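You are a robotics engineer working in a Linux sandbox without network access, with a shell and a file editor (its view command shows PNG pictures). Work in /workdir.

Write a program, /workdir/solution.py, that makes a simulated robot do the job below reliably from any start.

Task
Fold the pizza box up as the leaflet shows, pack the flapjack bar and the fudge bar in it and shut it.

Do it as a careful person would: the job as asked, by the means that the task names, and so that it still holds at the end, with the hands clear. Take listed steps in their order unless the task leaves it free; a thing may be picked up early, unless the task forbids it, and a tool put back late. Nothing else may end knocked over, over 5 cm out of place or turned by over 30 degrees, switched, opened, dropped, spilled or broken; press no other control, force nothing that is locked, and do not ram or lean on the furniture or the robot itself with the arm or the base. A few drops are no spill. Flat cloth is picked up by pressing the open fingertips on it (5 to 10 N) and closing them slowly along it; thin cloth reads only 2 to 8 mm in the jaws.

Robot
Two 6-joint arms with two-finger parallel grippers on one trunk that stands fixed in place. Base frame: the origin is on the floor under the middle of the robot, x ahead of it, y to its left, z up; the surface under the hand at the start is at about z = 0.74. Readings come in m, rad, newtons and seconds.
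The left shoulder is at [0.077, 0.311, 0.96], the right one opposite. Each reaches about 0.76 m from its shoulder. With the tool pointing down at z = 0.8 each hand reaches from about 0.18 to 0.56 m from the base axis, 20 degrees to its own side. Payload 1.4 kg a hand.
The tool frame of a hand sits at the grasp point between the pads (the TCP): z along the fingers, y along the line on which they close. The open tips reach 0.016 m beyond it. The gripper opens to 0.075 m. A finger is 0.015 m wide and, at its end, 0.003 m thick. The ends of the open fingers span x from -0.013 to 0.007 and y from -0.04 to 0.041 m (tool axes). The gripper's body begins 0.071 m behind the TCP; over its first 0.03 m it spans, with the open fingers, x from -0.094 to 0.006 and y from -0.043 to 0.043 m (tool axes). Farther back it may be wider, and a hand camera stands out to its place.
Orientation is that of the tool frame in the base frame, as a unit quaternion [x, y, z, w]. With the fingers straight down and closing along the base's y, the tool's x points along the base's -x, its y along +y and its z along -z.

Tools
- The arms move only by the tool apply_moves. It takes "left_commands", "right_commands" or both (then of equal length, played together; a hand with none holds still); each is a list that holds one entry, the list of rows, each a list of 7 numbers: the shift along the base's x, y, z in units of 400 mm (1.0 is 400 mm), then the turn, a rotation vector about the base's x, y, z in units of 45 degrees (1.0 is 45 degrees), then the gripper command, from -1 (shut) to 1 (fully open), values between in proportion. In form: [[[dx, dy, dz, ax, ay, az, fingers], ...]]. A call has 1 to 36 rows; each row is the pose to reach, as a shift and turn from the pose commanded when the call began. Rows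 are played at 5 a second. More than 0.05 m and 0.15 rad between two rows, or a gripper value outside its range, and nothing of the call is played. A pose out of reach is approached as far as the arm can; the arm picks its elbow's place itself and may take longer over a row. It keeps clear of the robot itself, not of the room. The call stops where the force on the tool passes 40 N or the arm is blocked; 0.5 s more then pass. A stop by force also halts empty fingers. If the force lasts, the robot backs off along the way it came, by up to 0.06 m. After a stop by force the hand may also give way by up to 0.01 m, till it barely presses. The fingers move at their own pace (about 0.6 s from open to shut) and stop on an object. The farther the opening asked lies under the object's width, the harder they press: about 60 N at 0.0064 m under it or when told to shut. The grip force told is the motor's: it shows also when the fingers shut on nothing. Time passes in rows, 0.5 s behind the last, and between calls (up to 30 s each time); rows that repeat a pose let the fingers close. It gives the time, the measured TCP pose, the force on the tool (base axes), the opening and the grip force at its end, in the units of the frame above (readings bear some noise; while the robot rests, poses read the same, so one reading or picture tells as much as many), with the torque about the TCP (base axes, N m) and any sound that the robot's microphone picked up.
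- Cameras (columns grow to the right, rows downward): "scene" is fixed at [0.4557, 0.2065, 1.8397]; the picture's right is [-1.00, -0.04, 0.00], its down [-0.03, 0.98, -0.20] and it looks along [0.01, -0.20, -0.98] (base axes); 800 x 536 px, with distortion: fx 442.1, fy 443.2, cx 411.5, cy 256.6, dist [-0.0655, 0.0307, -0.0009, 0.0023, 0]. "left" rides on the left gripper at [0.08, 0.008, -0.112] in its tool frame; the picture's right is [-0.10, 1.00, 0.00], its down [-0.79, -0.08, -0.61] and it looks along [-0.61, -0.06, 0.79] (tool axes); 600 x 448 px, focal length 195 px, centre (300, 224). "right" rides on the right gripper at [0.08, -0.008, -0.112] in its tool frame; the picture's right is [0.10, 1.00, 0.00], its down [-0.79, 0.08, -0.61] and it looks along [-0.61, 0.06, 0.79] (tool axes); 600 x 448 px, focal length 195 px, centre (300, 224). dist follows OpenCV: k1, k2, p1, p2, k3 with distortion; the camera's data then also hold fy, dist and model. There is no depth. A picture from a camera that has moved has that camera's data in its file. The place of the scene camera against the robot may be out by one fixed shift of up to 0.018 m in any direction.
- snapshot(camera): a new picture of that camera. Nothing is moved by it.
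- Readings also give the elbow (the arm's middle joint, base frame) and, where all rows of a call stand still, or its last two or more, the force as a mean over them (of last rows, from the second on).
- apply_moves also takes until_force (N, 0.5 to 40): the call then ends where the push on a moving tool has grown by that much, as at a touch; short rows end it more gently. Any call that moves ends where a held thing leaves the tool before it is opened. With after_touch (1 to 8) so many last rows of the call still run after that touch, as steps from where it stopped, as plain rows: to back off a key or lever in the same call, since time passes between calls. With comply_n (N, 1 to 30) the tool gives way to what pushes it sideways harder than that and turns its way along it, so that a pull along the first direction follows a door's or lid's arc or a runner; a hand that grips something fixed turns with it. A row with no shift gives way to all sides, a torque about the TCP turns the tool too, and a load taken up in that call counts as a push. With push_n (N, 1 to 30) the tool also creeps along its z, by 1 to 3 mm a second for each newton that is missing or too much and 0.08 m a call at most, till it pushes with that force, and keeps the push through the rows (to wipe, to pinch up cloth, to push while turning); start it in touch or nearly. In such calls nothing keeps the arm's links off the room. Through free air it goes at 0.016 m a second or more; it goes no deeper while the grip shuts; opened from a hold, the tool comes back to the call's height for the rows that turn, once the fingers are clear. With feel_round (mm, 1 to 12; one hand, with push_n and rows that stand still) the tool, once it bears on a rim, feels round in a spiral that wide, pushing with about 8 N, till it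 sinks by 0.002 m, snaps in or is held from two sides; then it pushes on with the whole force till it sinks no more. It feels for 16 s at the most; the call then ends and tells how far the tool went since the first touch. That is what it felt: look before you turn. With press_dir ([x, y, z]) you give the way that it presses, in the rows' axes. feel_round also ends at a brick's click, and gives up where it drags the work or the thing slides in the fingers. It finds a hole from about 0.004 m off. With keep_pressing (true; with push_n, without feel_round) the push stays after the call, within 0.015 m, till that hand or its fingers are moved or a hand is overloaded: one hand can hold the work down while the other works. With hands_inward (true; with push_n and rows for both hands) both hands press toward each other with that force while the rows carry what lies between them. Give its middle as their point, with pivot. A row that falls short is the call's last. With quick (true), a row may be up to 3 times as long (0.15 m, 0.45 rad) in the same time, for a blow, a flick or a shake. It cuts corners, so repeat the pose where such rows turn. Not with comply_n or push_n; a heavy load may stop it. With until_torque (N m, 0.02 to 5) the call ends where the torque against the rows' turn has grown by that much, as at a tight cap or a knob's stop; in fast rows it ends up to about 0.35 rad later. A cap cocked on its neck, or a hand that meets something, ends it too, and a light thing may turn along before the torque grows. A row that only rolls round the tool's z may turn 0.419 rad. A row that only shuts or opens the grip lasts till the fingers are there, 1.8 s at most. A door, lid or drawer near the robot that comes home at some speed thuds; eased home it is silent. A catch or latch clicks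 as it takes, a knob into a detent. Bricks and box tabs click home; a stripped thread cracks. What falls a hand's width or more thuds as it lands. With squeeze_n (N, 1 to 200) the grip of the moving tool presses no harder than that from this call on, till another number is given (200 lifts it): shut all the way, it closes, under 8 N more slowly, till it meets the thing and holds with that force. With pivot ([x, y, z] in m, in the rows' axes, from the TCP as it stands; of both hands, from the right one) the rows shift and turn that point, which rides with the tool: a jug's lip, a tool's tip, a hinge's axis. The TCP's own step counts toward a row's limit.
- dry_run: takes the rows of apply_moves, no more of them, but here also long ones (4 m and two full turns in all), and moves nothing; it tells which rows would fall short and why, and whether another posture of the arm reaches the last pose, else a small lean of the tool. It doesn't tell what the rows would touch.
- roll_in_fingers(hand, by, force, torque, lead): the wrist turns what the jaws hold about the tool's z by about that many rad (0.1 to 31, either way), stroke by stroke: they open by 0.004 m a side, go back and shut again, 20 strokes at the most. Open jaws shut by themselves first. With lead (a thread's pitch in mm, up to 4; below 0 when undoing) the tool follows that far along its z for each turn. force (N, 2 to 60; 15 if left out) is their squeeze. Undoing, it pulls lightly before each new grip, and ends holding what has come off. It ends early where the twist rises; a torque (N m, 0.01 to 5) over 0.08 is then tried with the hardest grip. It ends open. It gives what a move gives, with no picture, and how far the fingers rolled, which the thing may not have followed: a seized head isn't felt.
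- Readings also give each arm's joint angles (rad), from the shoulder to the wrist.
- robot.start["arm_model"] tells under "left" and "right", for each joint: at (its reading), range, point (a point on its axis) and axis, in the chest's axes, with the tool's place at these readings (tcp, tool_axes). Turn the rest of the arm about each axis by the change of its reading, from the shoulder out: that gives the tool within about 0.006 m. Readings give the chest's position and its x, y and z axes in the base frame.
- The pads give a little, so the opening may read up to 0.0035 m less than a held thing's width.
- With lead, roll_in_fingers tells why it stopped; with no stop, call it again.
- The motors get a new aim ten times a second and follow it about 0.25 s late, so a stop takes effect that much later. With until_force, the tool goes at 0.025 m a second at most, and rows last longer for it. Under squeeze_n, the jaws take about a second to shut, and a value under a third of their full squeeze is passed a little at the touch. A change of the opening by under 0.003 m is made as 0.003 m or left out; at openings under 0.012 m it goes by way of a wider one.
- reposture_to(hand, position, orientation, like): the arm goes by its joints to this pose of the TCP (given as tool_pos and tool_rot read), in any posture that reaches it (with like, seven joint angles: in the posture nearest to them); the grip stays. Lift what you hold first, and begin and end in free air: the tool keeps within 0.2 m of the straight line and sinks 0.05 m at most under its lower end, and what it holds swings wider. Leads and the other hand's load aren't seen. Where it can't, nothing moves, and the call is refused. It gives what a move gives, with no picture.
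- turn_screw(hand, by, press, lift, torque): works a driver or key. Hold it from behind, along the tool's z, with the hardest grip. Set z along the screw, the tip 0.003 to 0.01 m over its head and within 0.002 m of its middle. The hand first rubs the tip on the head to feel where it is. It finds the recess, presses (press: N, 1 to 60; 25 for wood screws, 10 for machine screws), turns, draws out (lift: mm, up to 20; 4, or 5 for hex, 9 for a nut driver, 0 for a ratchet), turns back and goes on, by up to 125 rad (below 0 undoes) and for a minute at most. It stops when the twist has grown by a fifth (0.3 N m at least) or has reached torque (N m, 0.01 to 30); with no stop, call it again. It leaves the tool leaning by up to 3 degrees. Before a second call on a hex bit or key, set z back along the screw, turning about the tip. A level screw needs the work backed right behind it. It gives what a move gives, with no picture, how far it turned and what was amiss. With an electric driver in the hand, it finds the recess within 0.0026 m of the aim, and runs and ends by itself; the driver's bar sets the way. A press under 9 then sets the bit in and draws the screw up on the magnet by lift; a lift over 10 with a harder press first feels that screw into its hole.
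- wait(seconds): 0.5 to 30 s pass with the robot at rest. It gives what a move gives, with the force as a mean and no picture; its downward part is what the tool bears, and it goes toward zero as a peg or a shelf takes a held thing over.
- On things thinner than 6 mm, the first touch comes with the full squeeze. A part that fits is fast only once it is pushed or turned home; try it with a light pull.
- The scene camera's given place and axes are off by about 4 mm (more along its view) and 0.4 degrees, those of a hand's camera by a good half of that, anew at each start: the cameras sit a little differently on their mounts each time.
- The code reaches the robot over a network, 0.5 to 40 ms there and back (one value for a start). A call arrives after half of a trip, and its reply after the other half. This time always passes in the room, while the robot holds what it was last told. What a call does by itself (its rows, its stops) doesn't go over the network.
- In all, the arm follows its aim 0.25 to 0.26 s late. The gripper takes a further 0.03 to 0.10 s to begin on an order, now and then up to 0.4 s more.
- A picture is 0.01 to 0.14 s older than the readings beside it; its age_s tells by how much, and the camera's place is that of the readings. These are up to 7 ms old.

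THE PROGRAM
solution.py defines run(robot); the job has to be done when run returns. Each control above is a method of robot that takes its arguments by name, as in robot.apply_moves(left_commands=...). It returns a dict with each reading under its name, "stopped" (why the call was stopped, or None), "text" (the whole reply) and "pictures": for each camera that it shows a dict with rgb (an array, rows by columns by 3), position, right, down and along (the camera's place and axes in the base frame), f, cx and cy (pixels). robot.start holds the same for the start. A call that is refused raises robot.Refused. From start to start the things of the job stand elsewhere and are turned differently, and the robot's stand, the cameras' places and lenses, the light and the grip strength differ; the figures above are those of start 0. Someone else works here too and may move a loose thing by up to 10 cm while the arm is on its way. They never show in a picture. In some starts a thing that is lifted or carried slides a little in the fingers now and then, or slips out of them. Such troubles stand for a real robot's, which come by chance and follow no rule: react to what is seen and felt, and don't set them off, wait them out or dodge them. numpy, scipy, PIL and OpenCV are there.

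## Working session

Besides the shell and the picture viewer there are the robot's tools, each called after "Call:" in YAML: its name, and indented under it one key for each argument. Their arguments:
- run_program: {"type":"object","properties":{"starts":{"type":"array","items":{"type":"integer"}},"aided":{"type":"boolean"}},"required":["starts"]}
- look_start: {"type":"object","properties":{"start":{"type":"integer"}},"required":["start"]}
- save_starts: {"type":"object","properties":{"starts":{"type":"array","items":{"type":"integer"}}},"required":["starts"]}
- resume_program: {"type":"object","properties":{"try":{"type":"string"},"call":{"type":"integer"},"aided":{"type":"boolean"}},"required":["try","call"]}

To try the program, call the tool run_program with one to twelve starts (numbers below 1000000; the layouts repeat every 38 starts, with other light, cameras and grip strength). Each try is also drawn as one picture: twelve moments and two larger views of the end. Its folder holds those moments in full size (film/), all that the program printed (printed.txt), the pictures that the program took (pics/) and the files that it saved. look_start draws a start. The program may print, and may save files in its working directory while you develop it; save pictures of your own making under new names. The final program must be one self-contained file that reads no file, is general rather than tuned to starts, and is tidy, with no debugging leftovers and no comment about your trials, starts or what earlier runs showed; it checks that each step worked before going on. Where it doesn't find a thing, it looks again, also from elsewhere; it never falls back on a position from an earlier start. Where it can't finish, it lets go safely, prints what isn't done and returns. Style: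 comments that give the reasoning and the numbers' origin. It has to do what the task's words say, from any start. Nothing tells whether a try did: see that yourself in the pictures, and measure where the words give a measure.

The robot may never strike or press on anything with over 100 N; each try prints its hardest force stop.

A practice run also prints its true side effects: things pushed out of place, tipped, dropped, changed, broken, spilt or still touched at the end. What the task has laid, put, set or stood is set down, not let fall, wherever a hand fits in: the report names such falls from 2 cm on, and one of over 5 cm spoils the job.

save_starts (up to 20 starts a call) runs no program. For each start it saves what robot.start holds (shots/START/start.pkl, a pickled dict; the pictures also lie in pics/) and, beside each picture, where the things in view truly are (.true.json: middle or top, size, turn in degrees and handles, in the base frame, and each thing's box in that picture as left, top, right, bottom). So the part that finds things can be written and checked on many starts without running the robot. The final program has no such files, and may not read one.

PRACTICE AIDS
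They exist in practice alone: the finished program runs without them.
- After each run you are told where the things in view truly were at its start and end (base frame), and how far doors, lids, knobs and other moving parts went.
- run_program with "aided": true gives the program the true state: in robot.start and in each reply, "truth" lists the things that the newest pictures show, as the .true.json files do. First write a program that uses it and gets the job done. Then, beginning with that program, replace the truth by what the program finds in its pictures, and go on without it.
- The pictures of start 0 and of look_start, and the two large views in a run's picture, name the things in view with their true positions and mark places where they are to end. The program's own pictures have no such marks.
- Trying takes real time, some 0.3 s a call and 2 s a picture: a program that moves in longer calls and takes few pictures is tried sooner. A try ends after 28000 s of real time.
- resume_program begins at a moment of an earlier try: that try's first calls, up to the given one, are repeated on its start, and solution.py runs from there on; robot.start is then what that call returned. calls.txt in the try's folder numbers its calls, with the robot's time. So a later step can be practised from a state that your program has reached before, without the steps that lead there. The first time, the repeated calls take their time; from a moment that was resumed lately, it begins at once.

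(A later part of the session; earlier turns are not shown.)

```bash
cd /workdir; cat src/c_see.py src/c_tour.py src/d_est.py
```

```text
ANC=np.zeros((len(NAMES),len(HINGES)))
for _i,_n in enumerate(NAMES):
    while PANELS[_n][0]: ANC[_i,HINGES.index(_n)]=1; _n=PANELS[_n][0]
def bil(im,q):
    return cv2.remap(im,q[...,0].astype(np.float32),q[...,1].astype(np.float32),cv2.INTER_LINEAR,borderMode=cv2.BORDER_REPLICATE)
class View:
    def __init__(s,pic,hue=25.):
        s.pic=pic; p,s.R=cam_of(pic); s.p=p*1000
        im=cv2.GaussianBlur(pic['rgb'].astype(np.float32),(0,0),0.7)+4
        a=np.log(im[...,0]/im[...,1]); b=np.log(im[...,1]/im[...,2])
        s.h,s.sat,s.val=np.degrees(np.arctan2(a,b)),np.hypot(a,b),im.max(-1); s.sethue(hue)
        s.lum=np.log(im[...,:2].mean(-1)+6)
    def sethue(s,hue):
        s.hue=hue; d=s.h-hue
        s.card=(ramp(d,-34,-10)*ramp(-d,-27,-13)*ramp(s.sat,0.14,0.28)*ramp(s.val,45,80)).astype(np.float32)
        s.grey=(1-ramp(s.sat,0.12,0.2)*ramp(s.val,45,75)).astype(np.float32)
    def px(s,P): return pix(s.pic,(P-s.p)@s.R)
    def inside(s,q,m=2):
        H,W=s.card.shape; return (q[...,0]>m)&(q[...,0]<W-1-m)&(q[...,1]>m)&(q[...,1]<H-1-m)
class State:
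    def __init__(s,c,R,ang=None): s.c=np.array(c,float); s.R=np.array(R); s.ang={n:0. for n in HINGES}; s.ang.update(ang or {})
    def copy(s): return State(s.c,s.R,s.ang)
    def frames(s): return {n:(s.R@R,s.c+s.R@t) for n,(R,t) in frames(s.ang).items()}
def outline(st,vw,F=None):
    "edge samples that show in this view"
    F=F or st.frames(); idx=SAMP[:,0].astype(int)
    Rs=np.array([F[n][0] for n in NAMES])[idx]; ts=np.array([F[n][1] for n in NAMES])[idx]
    P=ts+Rs[:,:,0]*SAMP[:,1:2]+Rs[:,:,1]*SAMP[:,2:3]; Tn=Rs[:,:,0]*SAMP[:,3:4]+Rs[:,:,1]*SAMP[:,4:5]
    N=Rs[:,:,2]; O=np.cross(Tn,N); D=P-vw.p; dist=np.linalg.norm(D,axis=1)
    M=np.cross(Tn,D); M/=np.linalg.norm(M,axis=1)[:,None]+1e-9; M*=np.where((M*O).sum(1)<0,-1,1)[:,None]
    ok=(D@vw.R[:,2]>0.25*dist)&vw.inside(vw.px(P))
    P,Tn,N,O,D,dist,M,idx=(x[ok] for x in(P,Tn,N,O,D,dist,M,idx))
    H=hits(F,vw.p,D-0.6*O); H[idx,np.arange(len(idx))]=np.inf
    ok=H.min(0)>1-4/dist
    E=P+N*np.sign((N*M).sum(1))[:,None]*THICK/2
    gap=np.maximum(3.5,3*dist/vw.pic['f'])
    Hb=hits(F,vw.p,E+M*gap[:,None]-vw.p); behind=Hb.min(0); bi=Hb.argmin(0)
    Nb=np.array([F[n][0][:,2] for n in NAMES])[bi]
    sil=~np.isfinite(behind)
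    ok&=sil|(abs((Nb*N).sum(1))<0.9)|((behind-1)*dist>25)
    E,Tn,M,idx,sil=(x[ok] for x in(E,Tn,M,idx,sil))
    q=vw.px(E); t=vw.px(E+Tn*0.5)-q; tl=np.linalg.norm(t,axis=1); t/=tl[:,None]+1e-9
    n=np.c_[t[:,1],-t[:,0]]; n*=np.sign(((vw.px(E+M*0.5)-q)*n).sum(1))[:,None]
    return E,q,t,n,idx,sil,tl*2
def _ridges(step=6.):
    out=[]
    def add(panel,a,b,flat):
        a,b=np.array(a,float),np.array(b,float); L=np.linalg.norm(b-a); k=max(1,int(L/step))
        for s in (np.arange(k)+0.5)/k: out.append((NAMES.index(panel),*(a+(b-a)*s),*((b-a)/L),flat))
    for s,n in((1,'+'),(-1,'-')):
        add('base',(85.6,32*s),(85.6,62*s),('front',))
        add('base',(-85,86.6*s),(85,86.6*s),('side'+n,)); add('lid',(-305,82*s),(-155,82*s),('wing'+n,))
        add('front',(95,88.3*s),(142,88.3*s),('front','side'+n,'fear'+n)); add('back',(-95,88.3*s),(-142,88.3*s),('back','side'+n,'bear'+n))
        add('side'+n,(88.2,92*s),(88.2,134*s),('fear'+n,)); add('side'+n,(-88.2,92*s),(-88.2,134*s),('bear'+n,))
    add('base',(-91.6,-82),(-91.6,82),('back',)); add('back',(-144.6,-78),(-144.6,78),('lid',)); add('lid',(-317.6,-73),(-317.6,73),('flap',))
    return np.array([o[:5] for o in out]),np.array([[n in o[5] for n in HINGES] for o in out])
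RIDGE,RFLAT=_ridges()
def creases(st,vw,F):
    ok=~(RFLAT&(abs(np.array([st.ang[n] for n in HINGES]))>8)).any(1); S=RIDGE[ok]; idx=S[:,0].astype(int)
    Rs=np.array([F[n][0] for n in NAMES])[idx]; ts=np.array([F[n][1] for n in NAMES])[idx]
    P=ts+Rs[:,:,0]*S[:,1:2]+Rs[:,:,1]*S[:,2:3]+Rs[:,:,2]*THICK/2; Tn=Rs[:,:,0]*S[:,3:4]+Rs[:,:,1]*S[:,4:5]
    D=P-vw.p; dist=np.linalg.norm(D,axis=1)
    ok=(D@vw.R[:,2]>0.25*dist)&vw.inside(vw.px(P))&(-(D*Rs[:,:,2]).sum(1)>0.3*dist)&(dist<1.6*vw.pic['f'])
    ok[ok]=hits(F,vw.p,D[ok]).min(0)>0.999
    P,Tn,idx=P[ok],Tn[ok],idx[ok]
    q=vw.px(P); t=vw.px(P+Tn*0.5)-q; tl=np.linalg.norm(t,axis=1); t/=tl[:,None]+1e-9
    return P,q,t,np.c_[t[:,1],-t[:,0]],idx,np.zeros(len(q),bool),tl*2
def match_crease(vw,q,t,n,rng):
    s=np.arange(-rng-5,rng+6.); Q=q[:,None,None]+n[:,None,None]*s[None,:,None,None]+t[:,None,None]*np.arange(-4,5,2.)[None,None,:,None]
    Q=Q.reshape(len(q),-1,2); get=lambda im:bil(im,Q).reshape(len(q),len(s),5).mean(2)
    C,L=get(vw.card),get(vw.lum); sh=lambda A,k:A[:,5+k:A.shape[1]-5+k]
    mid=(sh(L,-1)+2*sh(L,0)+sh(L,1))/4; a,b=(sh(L,-5)+sh(L,-4))/2-mid,(sh(L,5)+sh(L,4))/2-mid
    r=(a+b)/2*np.minimum(sh(C,-5),sh(C,5)); ss=s[5:-5]
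    k=np.clip(r.argmax(1),1,len(ss)-2); i=np.arange(len(q)); both=np.minimum(a,b)[i,k]
    a,b,c=r[i,k-1],r[i,k],r[i,k+1]; den=a-2*b+c
    d=ss[k]+np.clip(np.where(den<-1e-6,0.5*(a-c)/np.minimum(den,-1e-6),0),-1,1)
    return d,(b>0.035)&(both>0.02)&(b>=a)&(b>=c)&vw.inside(q+n*d[:,None],6)
def measure(st,vw,F,rng):
    E,q,t,n,idx,sil,ppm=outline(st,vw,F)
    if len(q)<3: return None
    A=[E,q,n,idx,sil,ppm,*match(vw,q,t,n,sil,rng)]
    if rng<=12:
        E,q,t,n,idx,sil,ppm=creases(st,vw,F)
        if len(q): A=[np.concatenate(x) for x in zip(A,[E,q,n,idx,sil,ppm,*match_crease(vw,q,t,n,rng)])]
    return A
def match(vw,q,t,n,sil,rng):
    s=np.arange(-rng-3,rng+4.); Q=q[:,None,None]+n[:,None,None]*s[None,:,None,None]+t[:,None,None]*np.array([-1.5,0,1.5])[None,None,:,None]
    Q=Q.reshape(len(q),-1,2); get=lambda im:bil(im,Q).reshape(len(q),len(s),3).mean(2)
    C,L,G=get(vw.card),get(vw.lum),get(vw.grey)
    sh=lambda A,k:A[:,3+k:A.shape[1]-3+k]
    step=(sh(C,-3)+2*sh(C,-2)+3*sh(C,-1)-3*sh(C,1)-2*sh(C,2)-sh(C,3))/6
    step*=1-np.maximum(sh(G,2),sh(G,3))*0.9
    inner=np.minimum(abs(sh(L,-2)+2*sh(L,-1)-2*sh(L,1)-sh(L,2))/3/0.15,3)**0.5*np.minimum(sh(C,-3),sh(C,3))*0.6
    r=np.where(sil[:,None],step,inner); ss=s[3:-3]
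    k=np.clip((r*np.exp(-0.25*(ss/rng)**2)).argmax(1),1,len(ss)-2); i=np.arange(len(q))
    a,b,c=r[i,k-1],r[i,k],r[i,k+1]; den=a-2*b+c
    d=ss[k]+np.clip(np.where(den<-1e-6,0.5*(a-c)/np.minimum(den,-1e-6),0),-1,1)
    good=(b>np.where(sil,0.4,0.35))&vw.inside(q+n*d[:,None],4)&(b>=a)&(b>=c)
    return d,good
NB=6+len(HINGES)
def box_state(y): return State(y[:3],turn(y[3:6]),dict(zip(HINGES,np.degrees(y[6:NB]))))
def box_from(y): return State(y[:3],turn([y[3],y[4],0])@turn([0,0,y[5]]),dict(zip(HINGES,np.degrees(y[6:NB]))))
def fit(vw,y0,C,p0,R0,pivot,ranges,start=None):
    """y: box place, tilt and yaw, creases, camera shift and turn about the pivot; prior y0, C"""
    y=y0.copy() if start is None else start.copy(); L=np.linalg.cholesky(C+np.eye(len(y))*1e-12); A=np.eye(len(y)); share=count=miss=0
    for rng in ranges:
        st=box_from(y); dR=turn(y[NB+3:]); vw.R=dR@R0; vw.p=pivot+y[NB:NB+3]+dR@(p0-pivot)
        F=st.frames(); M=measure(st,vw,F,rng)
        if M is None: break
        E,q,n,idx,sil,ppm,d,good=M; seen=bil(vw.grey,(q+n*2)[None])[0]<0.5
        count=int((good&(abs(d)<1.5)).sum()); share=(good&(abs(d)<1.5)&sil).sum()/max((sil&seen).sum(),1)
        miss=int((sil&seen&~(good&(abs(d)<2))).sum())
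        if good.sum()<8: break
        E,q,n,idx,sil,d,ppm=(x[good] for x in(E,q,n,idx,sil,d,ppm))
        ax=np.array([F[k][0]@cross([*PANELS[k][2],0],Z) for k in HINGES]); pv=np.array([F[k][1]+F[k][0]@[*PANELS[k][1],0] for k in HINGES])
        g=np.stack([((vw.px(E+e*0.2)-q)*n).sum(1)*5 for e in np.eye(3)],1)
        J=np.c_[g,np.cross(E-st.c,g),(np.cross(ax[None],E[:,None]-pv[None])*g[:,None]).sum(2)*ANC[idx],-g,-np.cross(E-pivot-y[NB:NB+3],g)]@L
        w=np.where(sil,1,0.4)*np.clip(ppm*5/6,0.1,1)/(1.5**2+(0.7*np.linalg.norm(g,axis=1))**2)*min(1,6/rng)
        x0=np.linalg.solve(L,y-y0); x=np.zeros(len(y))
        for c in (1.0,0.7,0.5,0.4):
            ww=w/(1+((d-J@x)/max(c*rng,1.2))**2)**2; A=J.T@(J*ww[:,None])+np.eye(len(y))
            x=np.linalg.solve(A,J.T@(ww*d)-x0)
        y=y+L@x
    dR=turn(y[NB+3:]); vw.R=dR@R0; vw.p=pivot+y[NB:NB+3]+dR@(p0-pivot)
    vw.count,vw.share,vw.miss=count,share,miss; vw.score=count-0.5*miss-0.7*np.sum(np.linalg.solve(L,y-y0)**2)
    return y,L@np.linalg.inv(A)@L.T
def scan(vw,y,i,mean,sd):
    """The angle of crease i that fits the picture best, the rest being as in y, and how far off other angles lie that fit about as well."""
    angles=np.arange(max(mean-2.8*sd,-1.0),min(mean+2.8*sd,2.4),0.045); scores=-1.25*((angles-mean)/sd)**2; y=y.copy()
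    for k,y[i] in enumerate(angles):
        E,q,t,n,idx,sil,ppm=outline(box_from(y),vw)
        if len(q)<3: continue
        d,good=match(vw,q,t,n,sil,3); hit=good&(abs(d)<2); shows=hit|(bil(vw.grey,(q+n*2)[None])[0]<0.5)
        scores[k]+=(np.where(sil,np.where(hit,1,-1),np.where(hit,0.7,-0.4))*np.clip(ppm*5/6,0.1,1))[shows].sum()
    best=angles[scores.argmax()]; w=np.exp((scores-scores.max())/2.5)
    return best,np.sqrt(w@(angles-best)**2/w.sum())
# ---------------------------------------------------------------- finding things in the scene picture
CELL = 4.0
MAP_X, MAP_Y = np.arange(-100, 1000, CELL), np.arange(-800, 600, CELL)
BARS = ('flapjack', 'fudge')
BAR = np.array([110.0, 48.0, 17.0])
SHEET = np.array([420.0, 135.0, 265.0])


def band(vw, hue, half, sat):
    """How surely each pixel has this hue (degrees, in View's sense) and at least this saturation."""
    return (ramp(-abs(wrap(vw.h - hue)), -half - 6, -half + 6) * ramp(vw.sat, 0.7 * sat, 1.2 * sat) * ramp(vw.val, 35, 60)).astype(np.float32)


def colours(vw):
    return {'table': band(vw, vw.hue - 58, 32, 0.16), 'floor': band(vw, vw.hue + 34, 15, 0.33) * (1 - ramp(vw.sat, 0.8, 1.0)).astype(np.float32),
            'flapjack': band(vw, 82, 14, 0.85), 'fudge': band(vw, -130, 22, 0.38),
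            'white': ((1 - ramp(vw.sat, 0.13, 0.2)) * ramp(vw.val, 105, 140)).astype(np.float32)}


def lookup(vw, image, P):
    """The image's values at points of the room; 0 outside the picture."""
    flat = P.reshape(-1, P.shape[-2], 3)
    q = vw.px(flat)
    return (bil(image, q) * (vw.inside(q) & ((flat - vw.p) @ vw.R[:, 2] > 30))).reshape(P.shape[:-1]).astype(np.float32)


def from_above(vw, image, z=TABLE):
    x, y = np.meshgrid(MAP_X, MAP_Y, indexing='ij')
    return lookup(vw, image, np.stack([x, y, 0 * x + z], -1))


def stencil(polygons, yaw, half):
    out = np.zeros((2 * half + 1, 2 * half + 1), np.uint8)
    for P in polygons:
        q = (np.asarray(P) @ rot(Z, yaw)[:2, :2].T / CELL + half)[:, ::-1]
        cv2.fillPoly(out, [np.round(q * 16).astype(np.int32)], 1, shift=4)
    return out.astype(np.float32)


def best_place(score_at, yaws):
    best = (-np.inf,)
    for yaw in yaws:
        s = score_at(yaw)
        i, j = np.unravel_index(s.argmax(), s.shape)
        best = max(best, (float(s[i, j]), MAP_X[i], MAP_Y[j], float(yaw)))
    return best


def correlate(image, kernel):
    return cv2.filter2D(image, -1, kernel, borderType=cv2.BORDER_CONSTANT)


def find_box(vw, st, yaws):
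    """Share of the box that shows, and its place and heading: card inside the outline that it has from this camera, none around it."""
    C = colours(vw)
    card, bare = from_above(vw, vw.card), from_above(vw, np.maximum(C['table'], C['floor']))

    def score(yaw):
        F = State(st.c, rot(Z, yaw), st.ang).frames()
        corners = [F[n][1] + P @ F[n][0][:, :2].T - vw.p for n, P in zip(NAMES, POLY)]
        inner = stencil([(vw.p + P * (TABLE - vw.p[2]) / P[:, 2:] - st.c)[:, :2] for P in corners], 0, 110)
        rim = cv2.dilate(inner, np.ones((9, 9), np.uint8)) - inner
        return (correlate(card - 2 * bare, inner) - correlate(card, rim)) / inner.sum()

    rough = best_place(score, yaws)
    return best_place(score, rough[3] + np.arange(-6, 7, 1.5))


def rectangle(a, b):
    return [[(a / 2, b / 2), (-a / 2, b / 2), (-a / 2, -b / 2), (a / 2, -b / 2)]]


def find_bar(vw, name):
    """A bar shows as a frame of its own colour round a white label."""
    C = colours(vw)
    own, white = (from_above(vw, C[k], TABLE + 13) for k in (name, 'white'))

    def score(yaw):
        label, whole, wider = (stencil(rectangle(BAR[0] + a, BAR[1] + b), yaw, 20) for a, b in ((-26, -18), (0, 0), (30, 30)))
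        frame = whole - label
        return np.minimum(correlate(own, (2 * frame - label - 0.7 * (wider - whole)) / frame.sum()) / 2,
                          correlate(white, label / label.sum()) + 0.5)

    rough = best_place(score, np.arange(0, 180, 10))
    return best_place(score, rough[3] + np.arange(-8, 9, 2))


def find_edge(views):
    """The table's near edge as (heading of its inward normal, distance from the origin): table beyond, floor before."""
    table, floor = (np.max([from_above(vw, colours(vw)[k]) for vw in views], axis=0) for k in ('table', 'floor'))
    x, y = np.meshgrid(MAP_X, MAP_Y, indexing='ij')
    near = (np.hypot(x - 300, y) < 600)
    best = (-np.inf,)
    for az in np.arange(-90, 90, 0.5):
        n = heading(az)
        k = ((x * n[0] + y * n[1])[near] / 2 + 500).astype(int)
        a, b = (np.convolve(np.bincount(k, m[near], 1100), np.ones(20))[:1100] for m in (table, floor))
        s = np.minimum(a[20:] - a[:-20], 2 * (b[:-20] - b[20:]))
        best = max(best, (float(s.max()), float(az), (s.argmax() + 1 - 500) * 2.0))
    return best


def find_leaflet(vw):
    """Middle of the sheet's foot and the heading in which it leans back: white within its outline, none outside."""
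    C = colours(vw)
    image = cv2.GaussianBlur(C['white'] - C['table'] - 0.3 * vw.card, (0, 0), 1.0)
    a, b = np.linspace(-0.47, 0.47, 14), np.linspace(0.04, 0.96, 8)

    def outline_points(m):
        s, t = m / SHEET[0], m / 297
        return np.r_[np.c_[a, 0 * a - t], np.c_[0 * b + 0.5 + s, b], np.c_[0 * b - 0.5 - s, b]]

    def score(poses, m):
        def at(ab):
            back = np.c_[np.cos(np.radians(poses[:, 2])), np.sin(np.radians(poses[:, 2]))][:, None]
            xy = poses[:, None, :2] + back * ab[:, 1:] * SHEET[1] + back[..., ::-1] * [-1, 1] * ab[:, :1] * SHEET[0]
            return lookup(vw, image, np.dstack([xy, 0 * xy[..., 0] + TABLE + ab[:, 1] * SHEET[2]]))
        return (at(outline_points(-m)) - at(outline_points(m))).mean(1) + 0.5 * at(outline_points(-60)).mean(1)

    def grid(*ranges):
        return np.stack(np.meshgrid(*ranges), -1).reshape(-1, 3)

    poses = grid(np.arange(250, 900, 25.), np.arange(-650, 400, 25.), np.arange(-100, 60, 8.))
    found = []
    for pose in poses[np.argsort(-score(poses, 25))[:12]]:
        for step, m in ((6, 12), (2, 5)):
            r = np.arange(-3, 4.) * step
            near = pose + grid(r, r, r / 4)
            s = score(near, m)
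            pose = near[s.argmax()]
        found.append((float(s.max()), *pose))
    return max(found)
ARM={'left':NB,'right':NB+28}; SCENE=NB+56
def arm_pose(h,q,e):
    p0,R0,pts,ax=forward(h,q); qq=q+e[:6]; qq[1:5]+=e[18:22]*weight_torque(pts,ax,R0)
    p,R,_,_=forward(h,qq); Rb=turn(e[15:18])
    return Rb@(p-pts[0])+pts[0]+e[12:15]+e[22:25]-p0,turn(e[25:28])@Rb@R@R0.T
LOCAL=np.array([0.9]*3+[0.004]*3)
class Belief:
    def __init__(s,start):
        arm=np.r_[[0.004,0.008,0.008,0.05,0.04,0.04],[2]*3,[0.005]*3,[25,25,6],[0.008,0.012,0.003],[0.002,0.002,0.007,0.009],LOCAL]
        s.x=np.zeros(SCENE+6); s.x[2]=TABLE
        s.P=np.diag(np.r_[[30,30,0.2,0.001,0.001,0.1],[0.002]*len(HINGES),arm,arm,[10,10,10,0.007,0.007,0.007]]**2)
        s.hue={c:25. for c in('left','right','scene')}
        for h in HANDS:
            o=ARM[h]; s.x[o+18:o+22]=[0.002,0.001,0.013,0.02]; s.x[o+16]=-0.012; s.x[o+1]=-0.008
            q=np.delete(start[h+'_joint angles'],2)
            s.update(lambda x:arm_pose(h,q,x[o:o+28])[0],range(o,o+28),np.zeros(3),[4,4,4])
    def jac(s,f,cols):
        y=f(s.x); H=np.zeros((len(y),len(s.x)))
        for i in cols:
            x=s.x.copy(); x[i]+=1e-4; H[:,i]=(f(x)-y)/1e-4
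        return y,H
    def update(s,f,cols,value,sd):
        y,H=s.jac(f,cols); S=H@s.P@H.T+np.diag(np.square(sd)); K=s.P@H.T@np.linalg.inv(S)
        s.x=s.x+K@(value-y); s.P=s.P-K@S@K.T
    def box(s): return box_from(s.x)
    def loosen(s,place=0,yaw=0,creases=0):
        """Allow for a slide of the box and for a change in the creases that have been folded."""
        i=np.r_[0,1,5,6:NB]; s.P[i,i]+=np.r_[place,place,np.radians(yaw),np.radians(creases)*(abs(s.x[6:NB])>0.05)]**2
    def locate(s,place,sd):
        for i,value,spread in((0,place[0],sd),(1,place[1],sd),(5,np.radians(place[2]),sd/150)): s.put(i,value,spread)
    def doubt(s,name): i=6+HINGES.index(name); return np.degrees(np.sqrt(s.P[i,i]))
    def put(s,i,value,sd): s.x[i]=value; s.P[i,:]=0; s.P[:,i]=0; s.P[i,i]=sd*sd
    def expect(s,name,deg,sd): s.put(6+HINGES.index(name),np.radians(deg),np.radians(sd))
    def moved(s,h,amount):
        i=np.arange(ARM[h]+22,ARM[h]+28); k=np.exp(-amount)
        s.x[i]*=k; s.P[i,:]*=k; s.P[:,i]*=k; s.P[i,i]+=(1-k*k)*LOCAL**2
    def true(s,h,p,R,x=None):
        x=s.x if x is None else x
        dp,dR=arm_pose(h,inverse(h,p,R),x[ARM[h]:ARM[h]+28]); return p+dp,dR@R
    def joints(s,h,p,R):
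        q=inverse(h,p,R)
        for _ in range(3):
            dp,dR=arm_pose(h,q,s.x[ARM[h]:ARM[h]+28]); q=inverse(h,p-dp,dR.T@R)
        return q
    def camera(s,name,pic,tool,x):
        p,R=cam_of(pic); p=p*1000
        if name=='scene': return p+x[SCENE:SCENE+3],turn(x[SCENE+3:])@R
        tp,tR=s.true(name,*tool,x); o=ARM[name]; M=tR@turn(x[o+9:o+12])@tool[1].T
        return tp+tR@x[o+6:o+9]+M@(p-tool[0]),M@R
    def view(s,name,pic,tool):
        vw=View(pic,s.hue[name]); vw.name,vw.tool=name,tool; vw.p,vw.R=s.camera(name,pic,tool,s.x); return vw
    def see(s,vw,ranges=(20,14,9,6,4,3),tries=5):
        """Take in a picture. True: it fits. False: it shows that the box is not as believed. None: too little of the box shows."""
        name=vw.name; p0,R0=s.camera(name,vw.pic,vw.tool,s.x); pivot=p0 if name=='scene' else s.true(name,*vw.tool)[0]
        def f(x):
            p,R=s.camera(name,vw.pic,vw.tool,x); D=R@R0.T
            return np.r_[x[:NB],p+D@(pivot-p0)-pivot,(D[2,1]-D[1,2])/2,(D[0,2]-D[2,0])/2,(D[1,0]-D[0,1])/2]
        y0,H=s.jac(f,range(SCENE,SCENE+6) if name=='scene' else range(ARM[name],ARM[name]+28)); H[:NB,:NB]=np.eye(NB)
        C=H@s.P@H.T+np.diag(np.r_[np.zeros(NB),[0.2]*3,[0.0007]*3]**2)+np.eye(NB+6)*1e-12
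        unsure=[i for i in range(6,NB) if C[i,i]>np.radians(3.5)**2]; spread={}
        def refine(y):
            y,Cp=fit(vw,y0,C,p0,R0,pivot,ranges[-2:],y)
            for i in unsure: y[i],spread[i]=scan(vw,y,i,y0[i],np.sqrt(C[i,i]))
            return fit(vw,y0,C,p0,R0,pivot,ranges[-3:],y) if unsure else (y,Cp)
        y,Cp=refine(fit(vw,y0,C,p0,R0,pivot,ranges[:-2])[0])
        if vw.share<0.72:
            first=best=(vw.score,y); L=np.linalg.cholesky(C); dice=np.random.default_rng(0)
            for _ in range(tries):
                start=y0+L@dice.normal(size=len(y0)); start[6:NB]=first[1][6:NB]; y,_=fit(vw,y0,C,p0,R0,pivot,ranges,start)
                if vw.score>best[0]: best=(vw.score,y)
                if vw.share>0.75: break
            y,Cp=fit(vw,y0,C,p0,R0,pivot,ranges[-2:],best[1]) if best is first else refine(best[1])
        if vw.count<20 or vw.share<0.55: return False if vw.miss>25 else None
        K=s.P@H.T@np.linalg.inv(C); s.x=s.x+K@(y-y0); P=s.P-K@(C-Cp)@K.T; s.P=(P+P.T)/2
        for i in unsure:
            if spread[i]>np.radians(3.5): s.put(i,s.x[i],spread[i])
        return True
```

```bash
cd /workdir; cat src/d_room.py src/e_move.py src/e_watch.py
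```

```text
# ---------------------------------------------------------------- what the arms must keep clear of
def _hand_balls():
    balls=[]
    for z,x0,x1,r in((14,-4,3,2),(7,-7,2,2.7),(-1,-11,1,3.7),(-10,-18,0,5),(-20,-27,-1,6),(-31,-44,-2,7.5),(-43,-72,-4,9),(-57,-84,-6,12)):
        for x in np.linspace(x0,x1,int((x1-x0)/(1.5*r+3))+2): balls+=[(x,s*r,z,r,s) for s in(1,-1)]
    balls+=[(x,y,-74,15,0) for x in(-80,-57,-33,-10) for y in(-28,0,28)]
    balls+=[(-44,0,z,28,0) for z in(-100,-130)]+[(x,0,-124,8,0) for x in(0,18,36,54)]+[(80,0,-118,20,0)]+[(-84,y,-66,8,0) for y in(-44,44)]
    return np.array(balls,float)
BALLS=_hand_balls()
LINK_R=np.r_[[45]*4,[34]*5,[40,30,26],[28,35]]
RADII=np.r_[BALLS[:,3],LINK_R]
FINGER=np.r_[BALLS[:,4],LINK_R*0]
DEPTH=np.r_[16-BALLS[:,2],LINK_R*0+300]
BIG=(RADII>=8)|(DEPTH<3)
def arm_balls(h,q,w):
    p,R,pts,ax=forward(h,q); c=BALLS[:,:3].copy(); c[:,1]+=BALLS[:,4]*w/2
    t=np.array([0.25,0.5,0.75,1])[:,None]; s=np.array([0.2,0.4,0.6,0.8,0.9])[:,None]; e=np.array([0,0.5,1])[:,None]
    return np.vstack([p+c@R.T,pts[1]+(pts[2]-pts[1])*t,pts[2]+(pts[3]-pts[2])*s,pts[3]+(pts[4]-pts[3])*e,pts[4]+ax[4]*SIDE[h]*np.array([[35],[67]])])
def obstacle(*arms):
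    """The larger balls of an arm in one or more postures, as rows of x, y, z and radius."""
    return np.vstack([np.c_[P,RADII][BIG] for P in arms])
def apart(P,other): return float(((cdist(P[BIG],other[:,:3])-other[:,3]).min(1)-RADII[BIG]).min())
def block(centre,yaw,half):
    """The six faces of an upright block, as rows of outward normal and offset."""
    N=np.r_[rot(Z,yaw).T,-rot(Z,yaw).T]; return np.c_[N,-N@centre-np.r_[half,half]]
def beyond(P,faces):
    """Distance of points from solids given by their faces (one column for each solid); negative within."""
    e=(P@faces[...,:3].reshape(-1,3).T+faces[...,3].ravel()).reshape(*P.shape[:-1],-1,6)
    return np.sqrt((np.maximum(e,0)**2).sum(-1))+np.minimum(e.max(-1),0)
CHEST=block([0,0,829],0,[162,390,29])
def _edges():
    out=np.zeros((len(POLY),8,3)); out[:,:,2]=-1e3
    for i,P in enumerate(POLY):
        E=np.roll(P,-1,0)-P; n=np.c_[E[:,1],-E[:,0]]/np.linalg.norm(E,axis=1)[:,None]; out[i,:len(P)]=np.c_[n,-(n*P).sum(1)]
    return out
EDGES=_edges()
class Card:
    """The box in one state, ready for distance checks."""
    def __init__(s,state):
        F=state.frames(); s.R=np.array([F[n][0] for n in NAMES]); s.t=np.array([F[n][1] for n in NAMES])
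    def gaps(s,P):
        L=(P[None]-s.t[:,None])@s.R
        out=np.maximum((L[...,:2]@EDGES[:,:,:2].transpose(0,2,1)+EDGES[:,None,:,2]).max(2),0)
        return np.hypot(out,L[...,2])-THICK/2
SOFT=FINGER!=0
CARD_MARGIN=RADII+np.where(DEPTH>200,18,np.where(SOFT,3,8))
class Room:
    """The table's near edge (heading of its inward normal, distance), the leaflet and the bars (x, y, heading)."""
    def __init__(s,edge,leaflet,bars):
        s.edge,s.leaflet,s.bars=edge,leaflet,bars; s.cache={}
    def on_table(s,P): return P@heading(s.edge[0])-s.edge[1]
    def solids(s,but=None):
        """The faces of the chest, the leaflet and the bars."""
        key=tuple(tuple(place) for n,place in s.bars.items() if n!=but)
        if key not in s.cache:
            foot=np.array([*s.leaflet[:2],TABLE]); back=heading(s.leaflet[2]); stand=block(foot+100*back,s.leaflet[2],[100,SHEET[0]/2,SHEET[2]])
            slope=unit(Z*SHEET[1]-back*SHEET[2]); stand[3]=[*slope,-slope@foot]
            s.cache[key]=np.array([CHEST,stand]+[block([x,y,TABLE],yaw,[BAR[0]/2,BAR[1]/2,BAR[2]+THICK]) for x,y,yaw in key])
        return s.cache[key]
    def spare(s,P,card,touch=None,other=None,bar=None):
        """The least clearance (mm) beyond what errors of pose may use up. With `touch`, the fingers may meet the table and those panels."""
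        gaps=card.gaps(P)-CARD_MARGIN; table=P[:,2]-TABLE-RADII-10*~SOFT
        if touch is not None:
            for n in touch: gaps[NAMES.index(n),SOFT]=np.inf
            table[DEPTH<25]=np.inf
        solid=(beyond(P,s.solids(bar))-RADII[:,None]).min(0)
        return float(min(gaps.min(),table.min(),(solid-[14,20,6,6][:len(solid)]).min(),np.inf if other is None else apart(P,other)-16))
FRICTION=np.radians([0.27,0.8,0.5,0.4,0.47,0.45])
STIFF=np.array([80,80,80,40,10,10.])
OTHER={'left':'right','right':'left'}
class Stuck(Exception):
    """A step can't go on as planned."""
class Cramped(Stuck):
    """The hands have no room for a step with the box where it is."""
class Pt:
    """A way point: tool point `at` is at p; R tool axes; w opening; f force the tool is to put on things; grip: opening asked for"""
    def __init__(s,p,R,w,at=TIP,f=(0,0,0),grip=None):
        s.R=R; s.w=w; s.at=np.array(at,float); s.f=np.array(f,float); s.tcp=np.array(p,float)-R@s.at; s.grip=w if grip is None else grip
    def point(s,at=None): return s.tcp+s.R@(s.at if at is None else at)
    def but(s,shift=(0,0,0),w=None,f=None,grip=None):
        return Pt(s.point()+shift,s.R,s.w if w is None else w,s.at,s.f if f is None else f,grip if grip is not None or w is not None else s.grip)
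def finger(sign,w): return TIP+[0,sign*w/2,0]
def between(a,b,step,spin=6.):
    pa,pb=a.point(b.at),b.point(); d=rotvec(b.R@a.R.T)
    n=max(1,int(np.ceil(max(np.linalg.norm(pb-pa)/step,np.linalg.norm(b.tcp-a.tcp)/36,np.degrees(np.linalg.norm(d))/spin,np.linalg.norm(b.f-a.f)/6,abs(b.w-a.w)/max(step*1.5,6))-1e-6)))
    return [Pt(pa+(pb-pa)*t,turn(d*t)@a.R,a.w+(b.w-a.w)*t,b.at,a.f+(b.f-a.f)*t,a.grip+(b.grip-a.grip)*t) for t in np.arange(1,n+1)/n]
def pose_of(h,q,w): return Pt(*forward(h,q)[:2],w,np.zeros(3))
def rest_pose(h,swing=20): return Pt(shoulder(h)+heading(swing*SIDE[h])*215+Z*15,pointing(swing*SIDE[h]),OPEN)
def ease(q):
    """Room left in the joints, in mm of the same worth as clearance: the wrist sags by some degrees, and a straight elbow is weak."""
    return 150*float(min((np.minimum(q-Q_LOW,Q_HIGH-q)-[0.05,0.05,0.3,0.1,0.15,0.1]).min(),2.45-q[2],1))
class Body:
    def __init__(s,robot):
        s.robot=robot; s.last=robot.start; s.est=Belief(robot.start); s.room=None
        s.cmd={h:s.read(h) for h in HANDS}; s.aim={h:s.here(h) for h in HANDS}
        s.lead={h:np.zeros(6) for h in HANDS}; s.bias={h:np.zeros(6) for h in HANDS}; s.fric={h:FRICTION.copy() for h in HANDS}
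        s.q={h:inverse(h,*s.read(h)) for h in HANDS}; s.lost=set(); s.holding={}; s.clicks=0
    def read(s,h): return np.array(s.last[h+'_tool_pos'])*1000,Rotation.from_quat(s.last[h+'_tool_rot']).as_matrix()
    def width(s,h): return s.last[h+'_width']*1000
    def here(s,h):
        p,R=s.est.true(h,*s.read(h)); return Pt(p,R,min(s.width(h),OPEN),np.zeros(3))
    def balls(s,h,pt=None):
        pt=pt or s.aim[h]; return arm_balls(h,inverse(h,pt.tcp,pt.R),pt.w)
    def spare(s,h,pt,card,touch=None,other=None,bar=None):
        q=inverse(h,pt.tcp,pt.R); room=ease(q)
        if room<-15: return room-max(0,np.linalg.norm(forward(h,q)[0]-pt.tcp))
        return min(room,s.room.spare(arm_balls(h,q,pt.w),card,touch,other,bar))
    def path(s,h,pts,step=30.,spin=6.):
        out=[s.aim[h]]
        for p in pts: out+=between(out[-1],p,step,spin)
        return out[1:]
    def row(s,h,pt):
        q=s.est.joints(h,pt.tcp,pt.R); s.lead[h]=np.clip(s.lead[h]+(q-s.q[h])/0.003,-1,1); s.q[h]=q
        p,R,pts,ax=forward(h,q); tau=np.cross(ax,p+R@pt.at-pts)@pt.f/1000
        p,R,_,_=forward(h,np.clip(q+s.fric[h]*s.lead[h]+s.bias[h]+tau/STIFF,Q_LOW+0.02,Q_HIGH-0.02))
        return p,R,pt
    def play(s,paths,free=False,again=0,carry_on=False,**kw):
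        rows={h:[s.row(h,p) for p in v] for h,v in paths.items()}; n=max(len(v) for v in rows.values())
        rows={h:v+v[-1:]*(n-len(v)) for h,v in rows.items()}
        i=0
        while i<n:
            out=[]; index=[]; prev={h:s.cmd[h] for h in rows}
            while i<n:
                d={h:(rows[h][i][0]-prev[h][0],rotvec(rows[h][i][1]@prev[h][1].T)) for h in rows}
                k=int(max(max(np.linalg.norm(a)/48,np.linalg.norm(b)/0.144) for a,b in d.values()))+1
                if out and (len(out)+k>36 or any(np.trace(rows[h][i][1]@s.cmd[h][1].T)<-0.7 for h in rows)): break
                for t in np.arange(1,k+1)/k: out.append({h:(prev[h][0]+d[h][0]*t,turn(d[h][1]*t)@prev[h][1],rows[h][i][2]) for h in rows})
                prev={h:rows[h][i][:2] for h in rows}; index+=[i]*k; i+=1
            args={h+'_commands':[[[*((r[h][0]-s.cmd[h][0])/400).tolist(),*(rotvec(r[h][1]@s.cmd[h][1].T)/(np.pi/4)).tolist(),float(np.clip(2*r[h][2].grip/OPEN-1,-1,1))] for r in out]] for h in rows}
            was={h:s.read(h) for h in rows}
            s.last=s.robot.apply_moves(**args,**kw); s.note()
            for h in rows:
                s.cmd[h]=out[-1][h][:2]; s.aim[h]=out[-1][h][2]; p,R=s.read(h)
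                s.est.moved(h,np.linalg.norm(p-was[h][0])/120+np.linalg.norm(rotvec(R@was[h][1].T))/0.7+0.03)
            for h in rows:
                short=re.search(h+r' hand out of reach[^:]*:([^(]*)',s.last['text'])
                if short and str(len(out)) in re.findall(r'\d+',short.group(1)): s.lost.add(h); s.cmd[h]=(s.read(h)[0]+4*Z,s.read(h)[1])
            if s.last['stopped']:
                for h in rows:
                    s.cmd[h]=s.read(h); grip=s.aim[h].grip; s.aim[h]=s.here(h); s.aim[h].grip=grip; s.q[h]=inverse(h,*s.read(h)); s.lead[h]*=0
                at=re.search(r'row (\d+)',s.last['stopped'])
                if not(again and at and ('limit' in s.last['stopped'] or carry_on and 'left the tool' in s.last['stopped'])): return False
                again-=1; i=index[min(int(at.group(1)),len(index))-1]
        if free:
            for h in rows:
                if h in s.lost or np.linalg.norm(s.read(h)[0]-forward(h,s.q[h])[0])>25: s.resync(h); continue
                e=np.clip(s.q[h]-inverse(h,*s.read(h)),-0.02,0.02); e[1:4]*=ramp(s.q[h][2],0.6,1.0)
                s.bias[h]+=0.25*e; s.fric[h]=np.clip(s.fric[h]+0.2*e*s.lead[h],0.4*FRICTION,2*FRICTION)
        return True
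    def note(s): s.clicks+=s.last['text'].count('click')
    def wait(s,seconds): s.last=s.robot.wait(seconds=seconds); s.note()
    def go(s,h,*pts,step=30.,spin=6.,**kw): return s.play({h:s.path(h,pts,step,spin)},**kw)
    def resync(s,h):
        """After a stop the robot's commanded pose is unknown; a move by the joints sets it anew."""
        p,R,_=s.row(h,s.aim[h])
        try: s.last=s.robot.reposture_to(hand=h,position=(p/1000).tolist(),orientation=Rotation.from_matrix(R).as_quat().tolist(),like=list(s.last[h+'_joint angles']))
        except s.robot.Refused: return
        s.cmd[h]=(p,R); s.lost.discard(h); s.note()
    def route(s,h,goal,start=None,other=None):
        """Poses that lead by the joints from the present pose to the goal, directly or over higher ones, and their clearance."""
        start=start or s.aim[h]; card=Card(s.est.box()); other=obstacle(s.balls(OTHER[h],other)); ik=lambda p:inverse(h,p.tcp,p.R)
        a,z=ik(start),ik(goal); home=ik(rest_pose(h))
        def raised(q,by): return q+np.array([0,-0.3,0.05,0.05,0,0])*by
        def tucked(q): return np.r_[q[0],home[1:5],q[5]]
        vias=[[],[raised((a+z)/2,0.5)]]+[[raised(a,k),raised(z,k)] for k in(0.35,0.8,1.4)]+[[raised(a,k),tucked(a),tucked(z),raised(z,k)] for k in(0,0.4,0.9)]+[[raised(a,k),home,raised(z,k)] for k in(0,0.4,0.9)]
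        best=(-np.inf,None); ends=[s.spare(h,p,card,None,other) for p in(start,goal)]
        for via in vias:
            qs=[a]
            for q in via+[z]:
                n=int(max(abs(q-qs[-1])/[0.07,0.07,0.09,0.12,0.12,0.135]))+1; qs+=list(np.linspace(qs[-1],q,n+1)[1:])
            k=np.arange(len(qs)); ws=start.w+(goal.w-start.w)*np.minimum(k/min(k[-1],5),1)
            need=np.minimum(14,np.minimum(ends[0]-2+3*k,ends[1]-2+3*k[::-1]))
            lack=min(min(s.room.spare(arm_balls(h,q,w),card,None,other)-m,300*joint_margin(q)) for q,w,m in zip(qs,ws,need))
            if lack>best[0]: best=(lack,[pose_of(h,q,w) for q,w in zip(qs[1:-1],ws[1:-1])]+[goal])
            if lack>=0: break
        return best
    def at_rest(s,h): return np.linalg.norm(s.aim[h].tcp-rest_pose(h).tcp)<5
    def travel(s,h,goal):
        lack,pts=s.route(h,goal)
        if lack<-14 and not s.at_rest(OTHER[h]) and not s.aim[OTHER[h]].f.any():
            s.play({OTHER[h]:s.route(OTHER[h],rest_pose(OTHER[h]))[1]}); lack,pts=s.route(h,goal)
        if lack<-14: raise Stuck('no clear way for the %s arm'%h)
        return s.play({h:pts},free=True,squeeze_n=200)
    def look(s,name):
        r=s.robot.snapshot(camera=name); tell(r)
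        return s.est.view(name,r['pictures'][name],None if name=='scene' else s.read(name))
def search(score,*ranges,draws=150,seed=0):
    """The best arguments for score(): random draws from the ranges (lists are choices), then smaller and smaller steps from the best."""
    dice=np.random.default_rng(seed)
    def draw(near=None,size=1):
        return [(r[dice.integers(len(r))] if near is None else near[i]) if isinstance(r,list) else dice.uniform(*r) if near is None
                else float(np.clip(near[i]+dice.normal()*size*(r[1]-r[0]),*r)) for i,r in enumerate(ranges)]
    found=sorted(((score(*x),x) for x in(draw() for _ in range(draws))),key=lambda f:-f[0])[:3]
    for k in range(draws):
        i=k%3 if k<draws//2 else int(np.argmax([f[0] for f in found])); x=draw(found[i][1],0.15*(1-k/draws)+0.015); v=score(*x)
        if v>found[i][0]: found[i]=(v,x)
    return max(found,key=lambda f:f[0])
# ---------------------------------------------------------------- keeping track of the box
CAMERA,GAZE=np.array([80.,0,-112]),unit([-0.2,0,0.98])
def place_of(st): return np.array([*st.c[:2],azimuth(st.R[:,0])])
def placed(st,place): return State([*place[:2],TABLE],rot(Z,place[2]),st.ang)
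def way(a,b):
    """The change of place and heading from a to b."""
    return np.array([b[0]-a[0],b[1]-a[1],wrap(b[2]-a[2])])
def leaning(h,p,tilt,side,roll):
    """Tool axes at p: fingers tilted away from the shoulder, tilted sideways, and rolled."""
    az=azimuth(p-shoulder(h)); return rot(heading(az),side)@pointing(az,tilt,roll)
def observe(b,camera,steady=True):
    """Take a picture and bring the belief up to date. With `steady`, a box that has moved ends the step, whose plan no longer holds."""
    before=place_of(b.est.box()); vw=b.vw=b.look(camera); seen=b.est.see(vw)
    if seen is False:
        log('   mismatch %.2f'%vw.share); b.est.loosen(place=15,yaw=5,creases=5); seen=b.est.see(vw,(30,20,12,8,5,4,3),tries=10)
    record(b,vw,seen); st=b.est.box()
    if seen is False: raise Stuck('the box is not as expected')
    if steady and np.linalg.norm(way(before,place_of(st))*[1,1,3])>25: raise Stuck('the box has moved')
    return st
def go_to_view(b,h,target,rolls=(-100,100),eyes=()):
    """Bring the hand's camera to where the target shows above the fingers, away from the places in `eyes`."""
    card=Card(b.est.box()); other=obstacle(b.balls(OTHER[h]))
    def pose(dx,dy,z,*lean):
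        p=np.array([target[0]+dx,target[1]+dy,TABLE+z]); return Pt(p,leaning(h,p,*lean),OPEN)
    def score(*x):
        pt=pose(*x); eye=pt.point(CAMERA); sight=(target-eye)@pt.R; off=np.degrees(np.arccos(np.clip(unit(sight)@GAZE,-1,1)))
        novel=min([np.linalg.norm(eye-e) for e in eyes]+[150])
        return min(b.spare(h,pt,card,None,other),22)-0.25*max(off-8,0)-0.04*abs(np.linalg.norm(sight)-220)-0.05*np.hypot(*x[3:5])+0.08*novel
    b.travel(h,pose(*search(score,(-170,170),(-170,170),(80,190),(-15,45),(-25,25),rolls)[1]))
def review(b,h,ranges):
    """Look at what a fold has done; `ranges` gives the angles that each crease in question may now have. Look from elsewhere while one is unclear."""
    b.est.loosen(place=5,yaw=1.5,creases=1.5); eyes=[]
    for name,(low,high) in ranges.items(): b.est.expect(name,(low+high)/2,(high-low)/4.5+1)
    st=observe(b,h,steady=False)
    for _ in range(3):
        unsure=[n for n in ranges if b.est.doubt(n)>4]
        if not unsure: break
        R,t=st.frames()[unsure[0]]; eyes.append(b.vw.p)
        go_to_view(b,h,t+R[:,:2]@POLY[NAMES.index(unsure[0])].mean(0),eyes=eyes); st=observe(b,h,steady=False)
    return st
def scene_views(b):
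    """Pictures of the scene camera, with the arms swung further aside each time, as they may hide what is looked for."""
    for swing in(20,65,-10):
        for h in HANDS:
            pt=rest_pose(h,swing)
            if np.linalg.norm(b.aim[h].tcp-pt.tcp)>5: b.go(h,pt,free=True)
        yield b.look('scene')
def calibrate(b,hands=HANDS):
    """Two pictures of the box with the wrist rolled either way tell a hand's errors from its camera's."""
    views=[]
    for h in hands:
        for rolls in((-75,-30),(30,75)):
            st=b.est.box(); go_to_view(b,h,st.c+st.R[:,0]*(50 if h=='left' else -60),rolls); b.est.see(vw:=b.look(h),(30,20,12,8,5,4,3),tries=10); record(b,vw,None); views.append(vw)
        b.travel(h,rest_pose(h))
    return views
def survey(b):
    """Find the blank, the bars, the leaflet and the table's edge."""
    finders={'blank':(0.6,lambda vw:find_box(vw,b.est.box(),np.arange(0,360,8))),'leaflet':(0.9,find_leaflet),**{n:(0.5,lambda vw,n=n:find_bar(vw,n)) for n in BARS}}
    found={n:(-np.inf,) for n in finders}; views=[]; b.est.locate((400,0,0),30)
    for vw in scene_views(b):
        views.append(vw)
        for n,(enough,find) in finders.items():
            if found[n][0]<enough: found[n]=max(found[n],find(vw))
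        if all(found[n][0]>=finders[n][0] for n in finders): break
    log('survey',len(views),*('%s %.2f %s'%(n[:4],v[0],I(v[1:])) for n,v in found.items()))
    if found['blank'][0]<0.15: raise Stuck('the blank was not found')
    views+=[b.look(h) for h in HANDS]; b.est.locate(found['blank'][1:],8)
    b.room=Room(find_edge(views)[1:],found['leaflet'][1:],{n:found[n][1:] for n in BARS if found[n][0]>0.25})
    b.est.see(views[-3]); record(b,views[-3],None); views=views[:-2]+calibrate(b); b.room.edge=find_edge(views)[1:]; log('edge',I(b.room.edge))
def refind(b):
    """With the arms out of the way, find the box wherever it has got to, then see it from near."""
    for n in HINGES:
        if abs(b.est.box().ang[n])>3: b.est.expect(n,b.est.box().ang[n],max(b.est.doubt(n),4))
    st=b.est.box(); best=(-np.inf,)
    for vw in scene_views(b):
        best=max(best,find_box(vw,st,place_of(st)[2]+np.arange(-48,49,8)))
        if best[0]>0.5: break
    log('refind %.2f'%best[0],I(best[1:]))
    if best[0]>0.1: b.est.locate(best[1:],8)
    calibrate(b,['right'])
```

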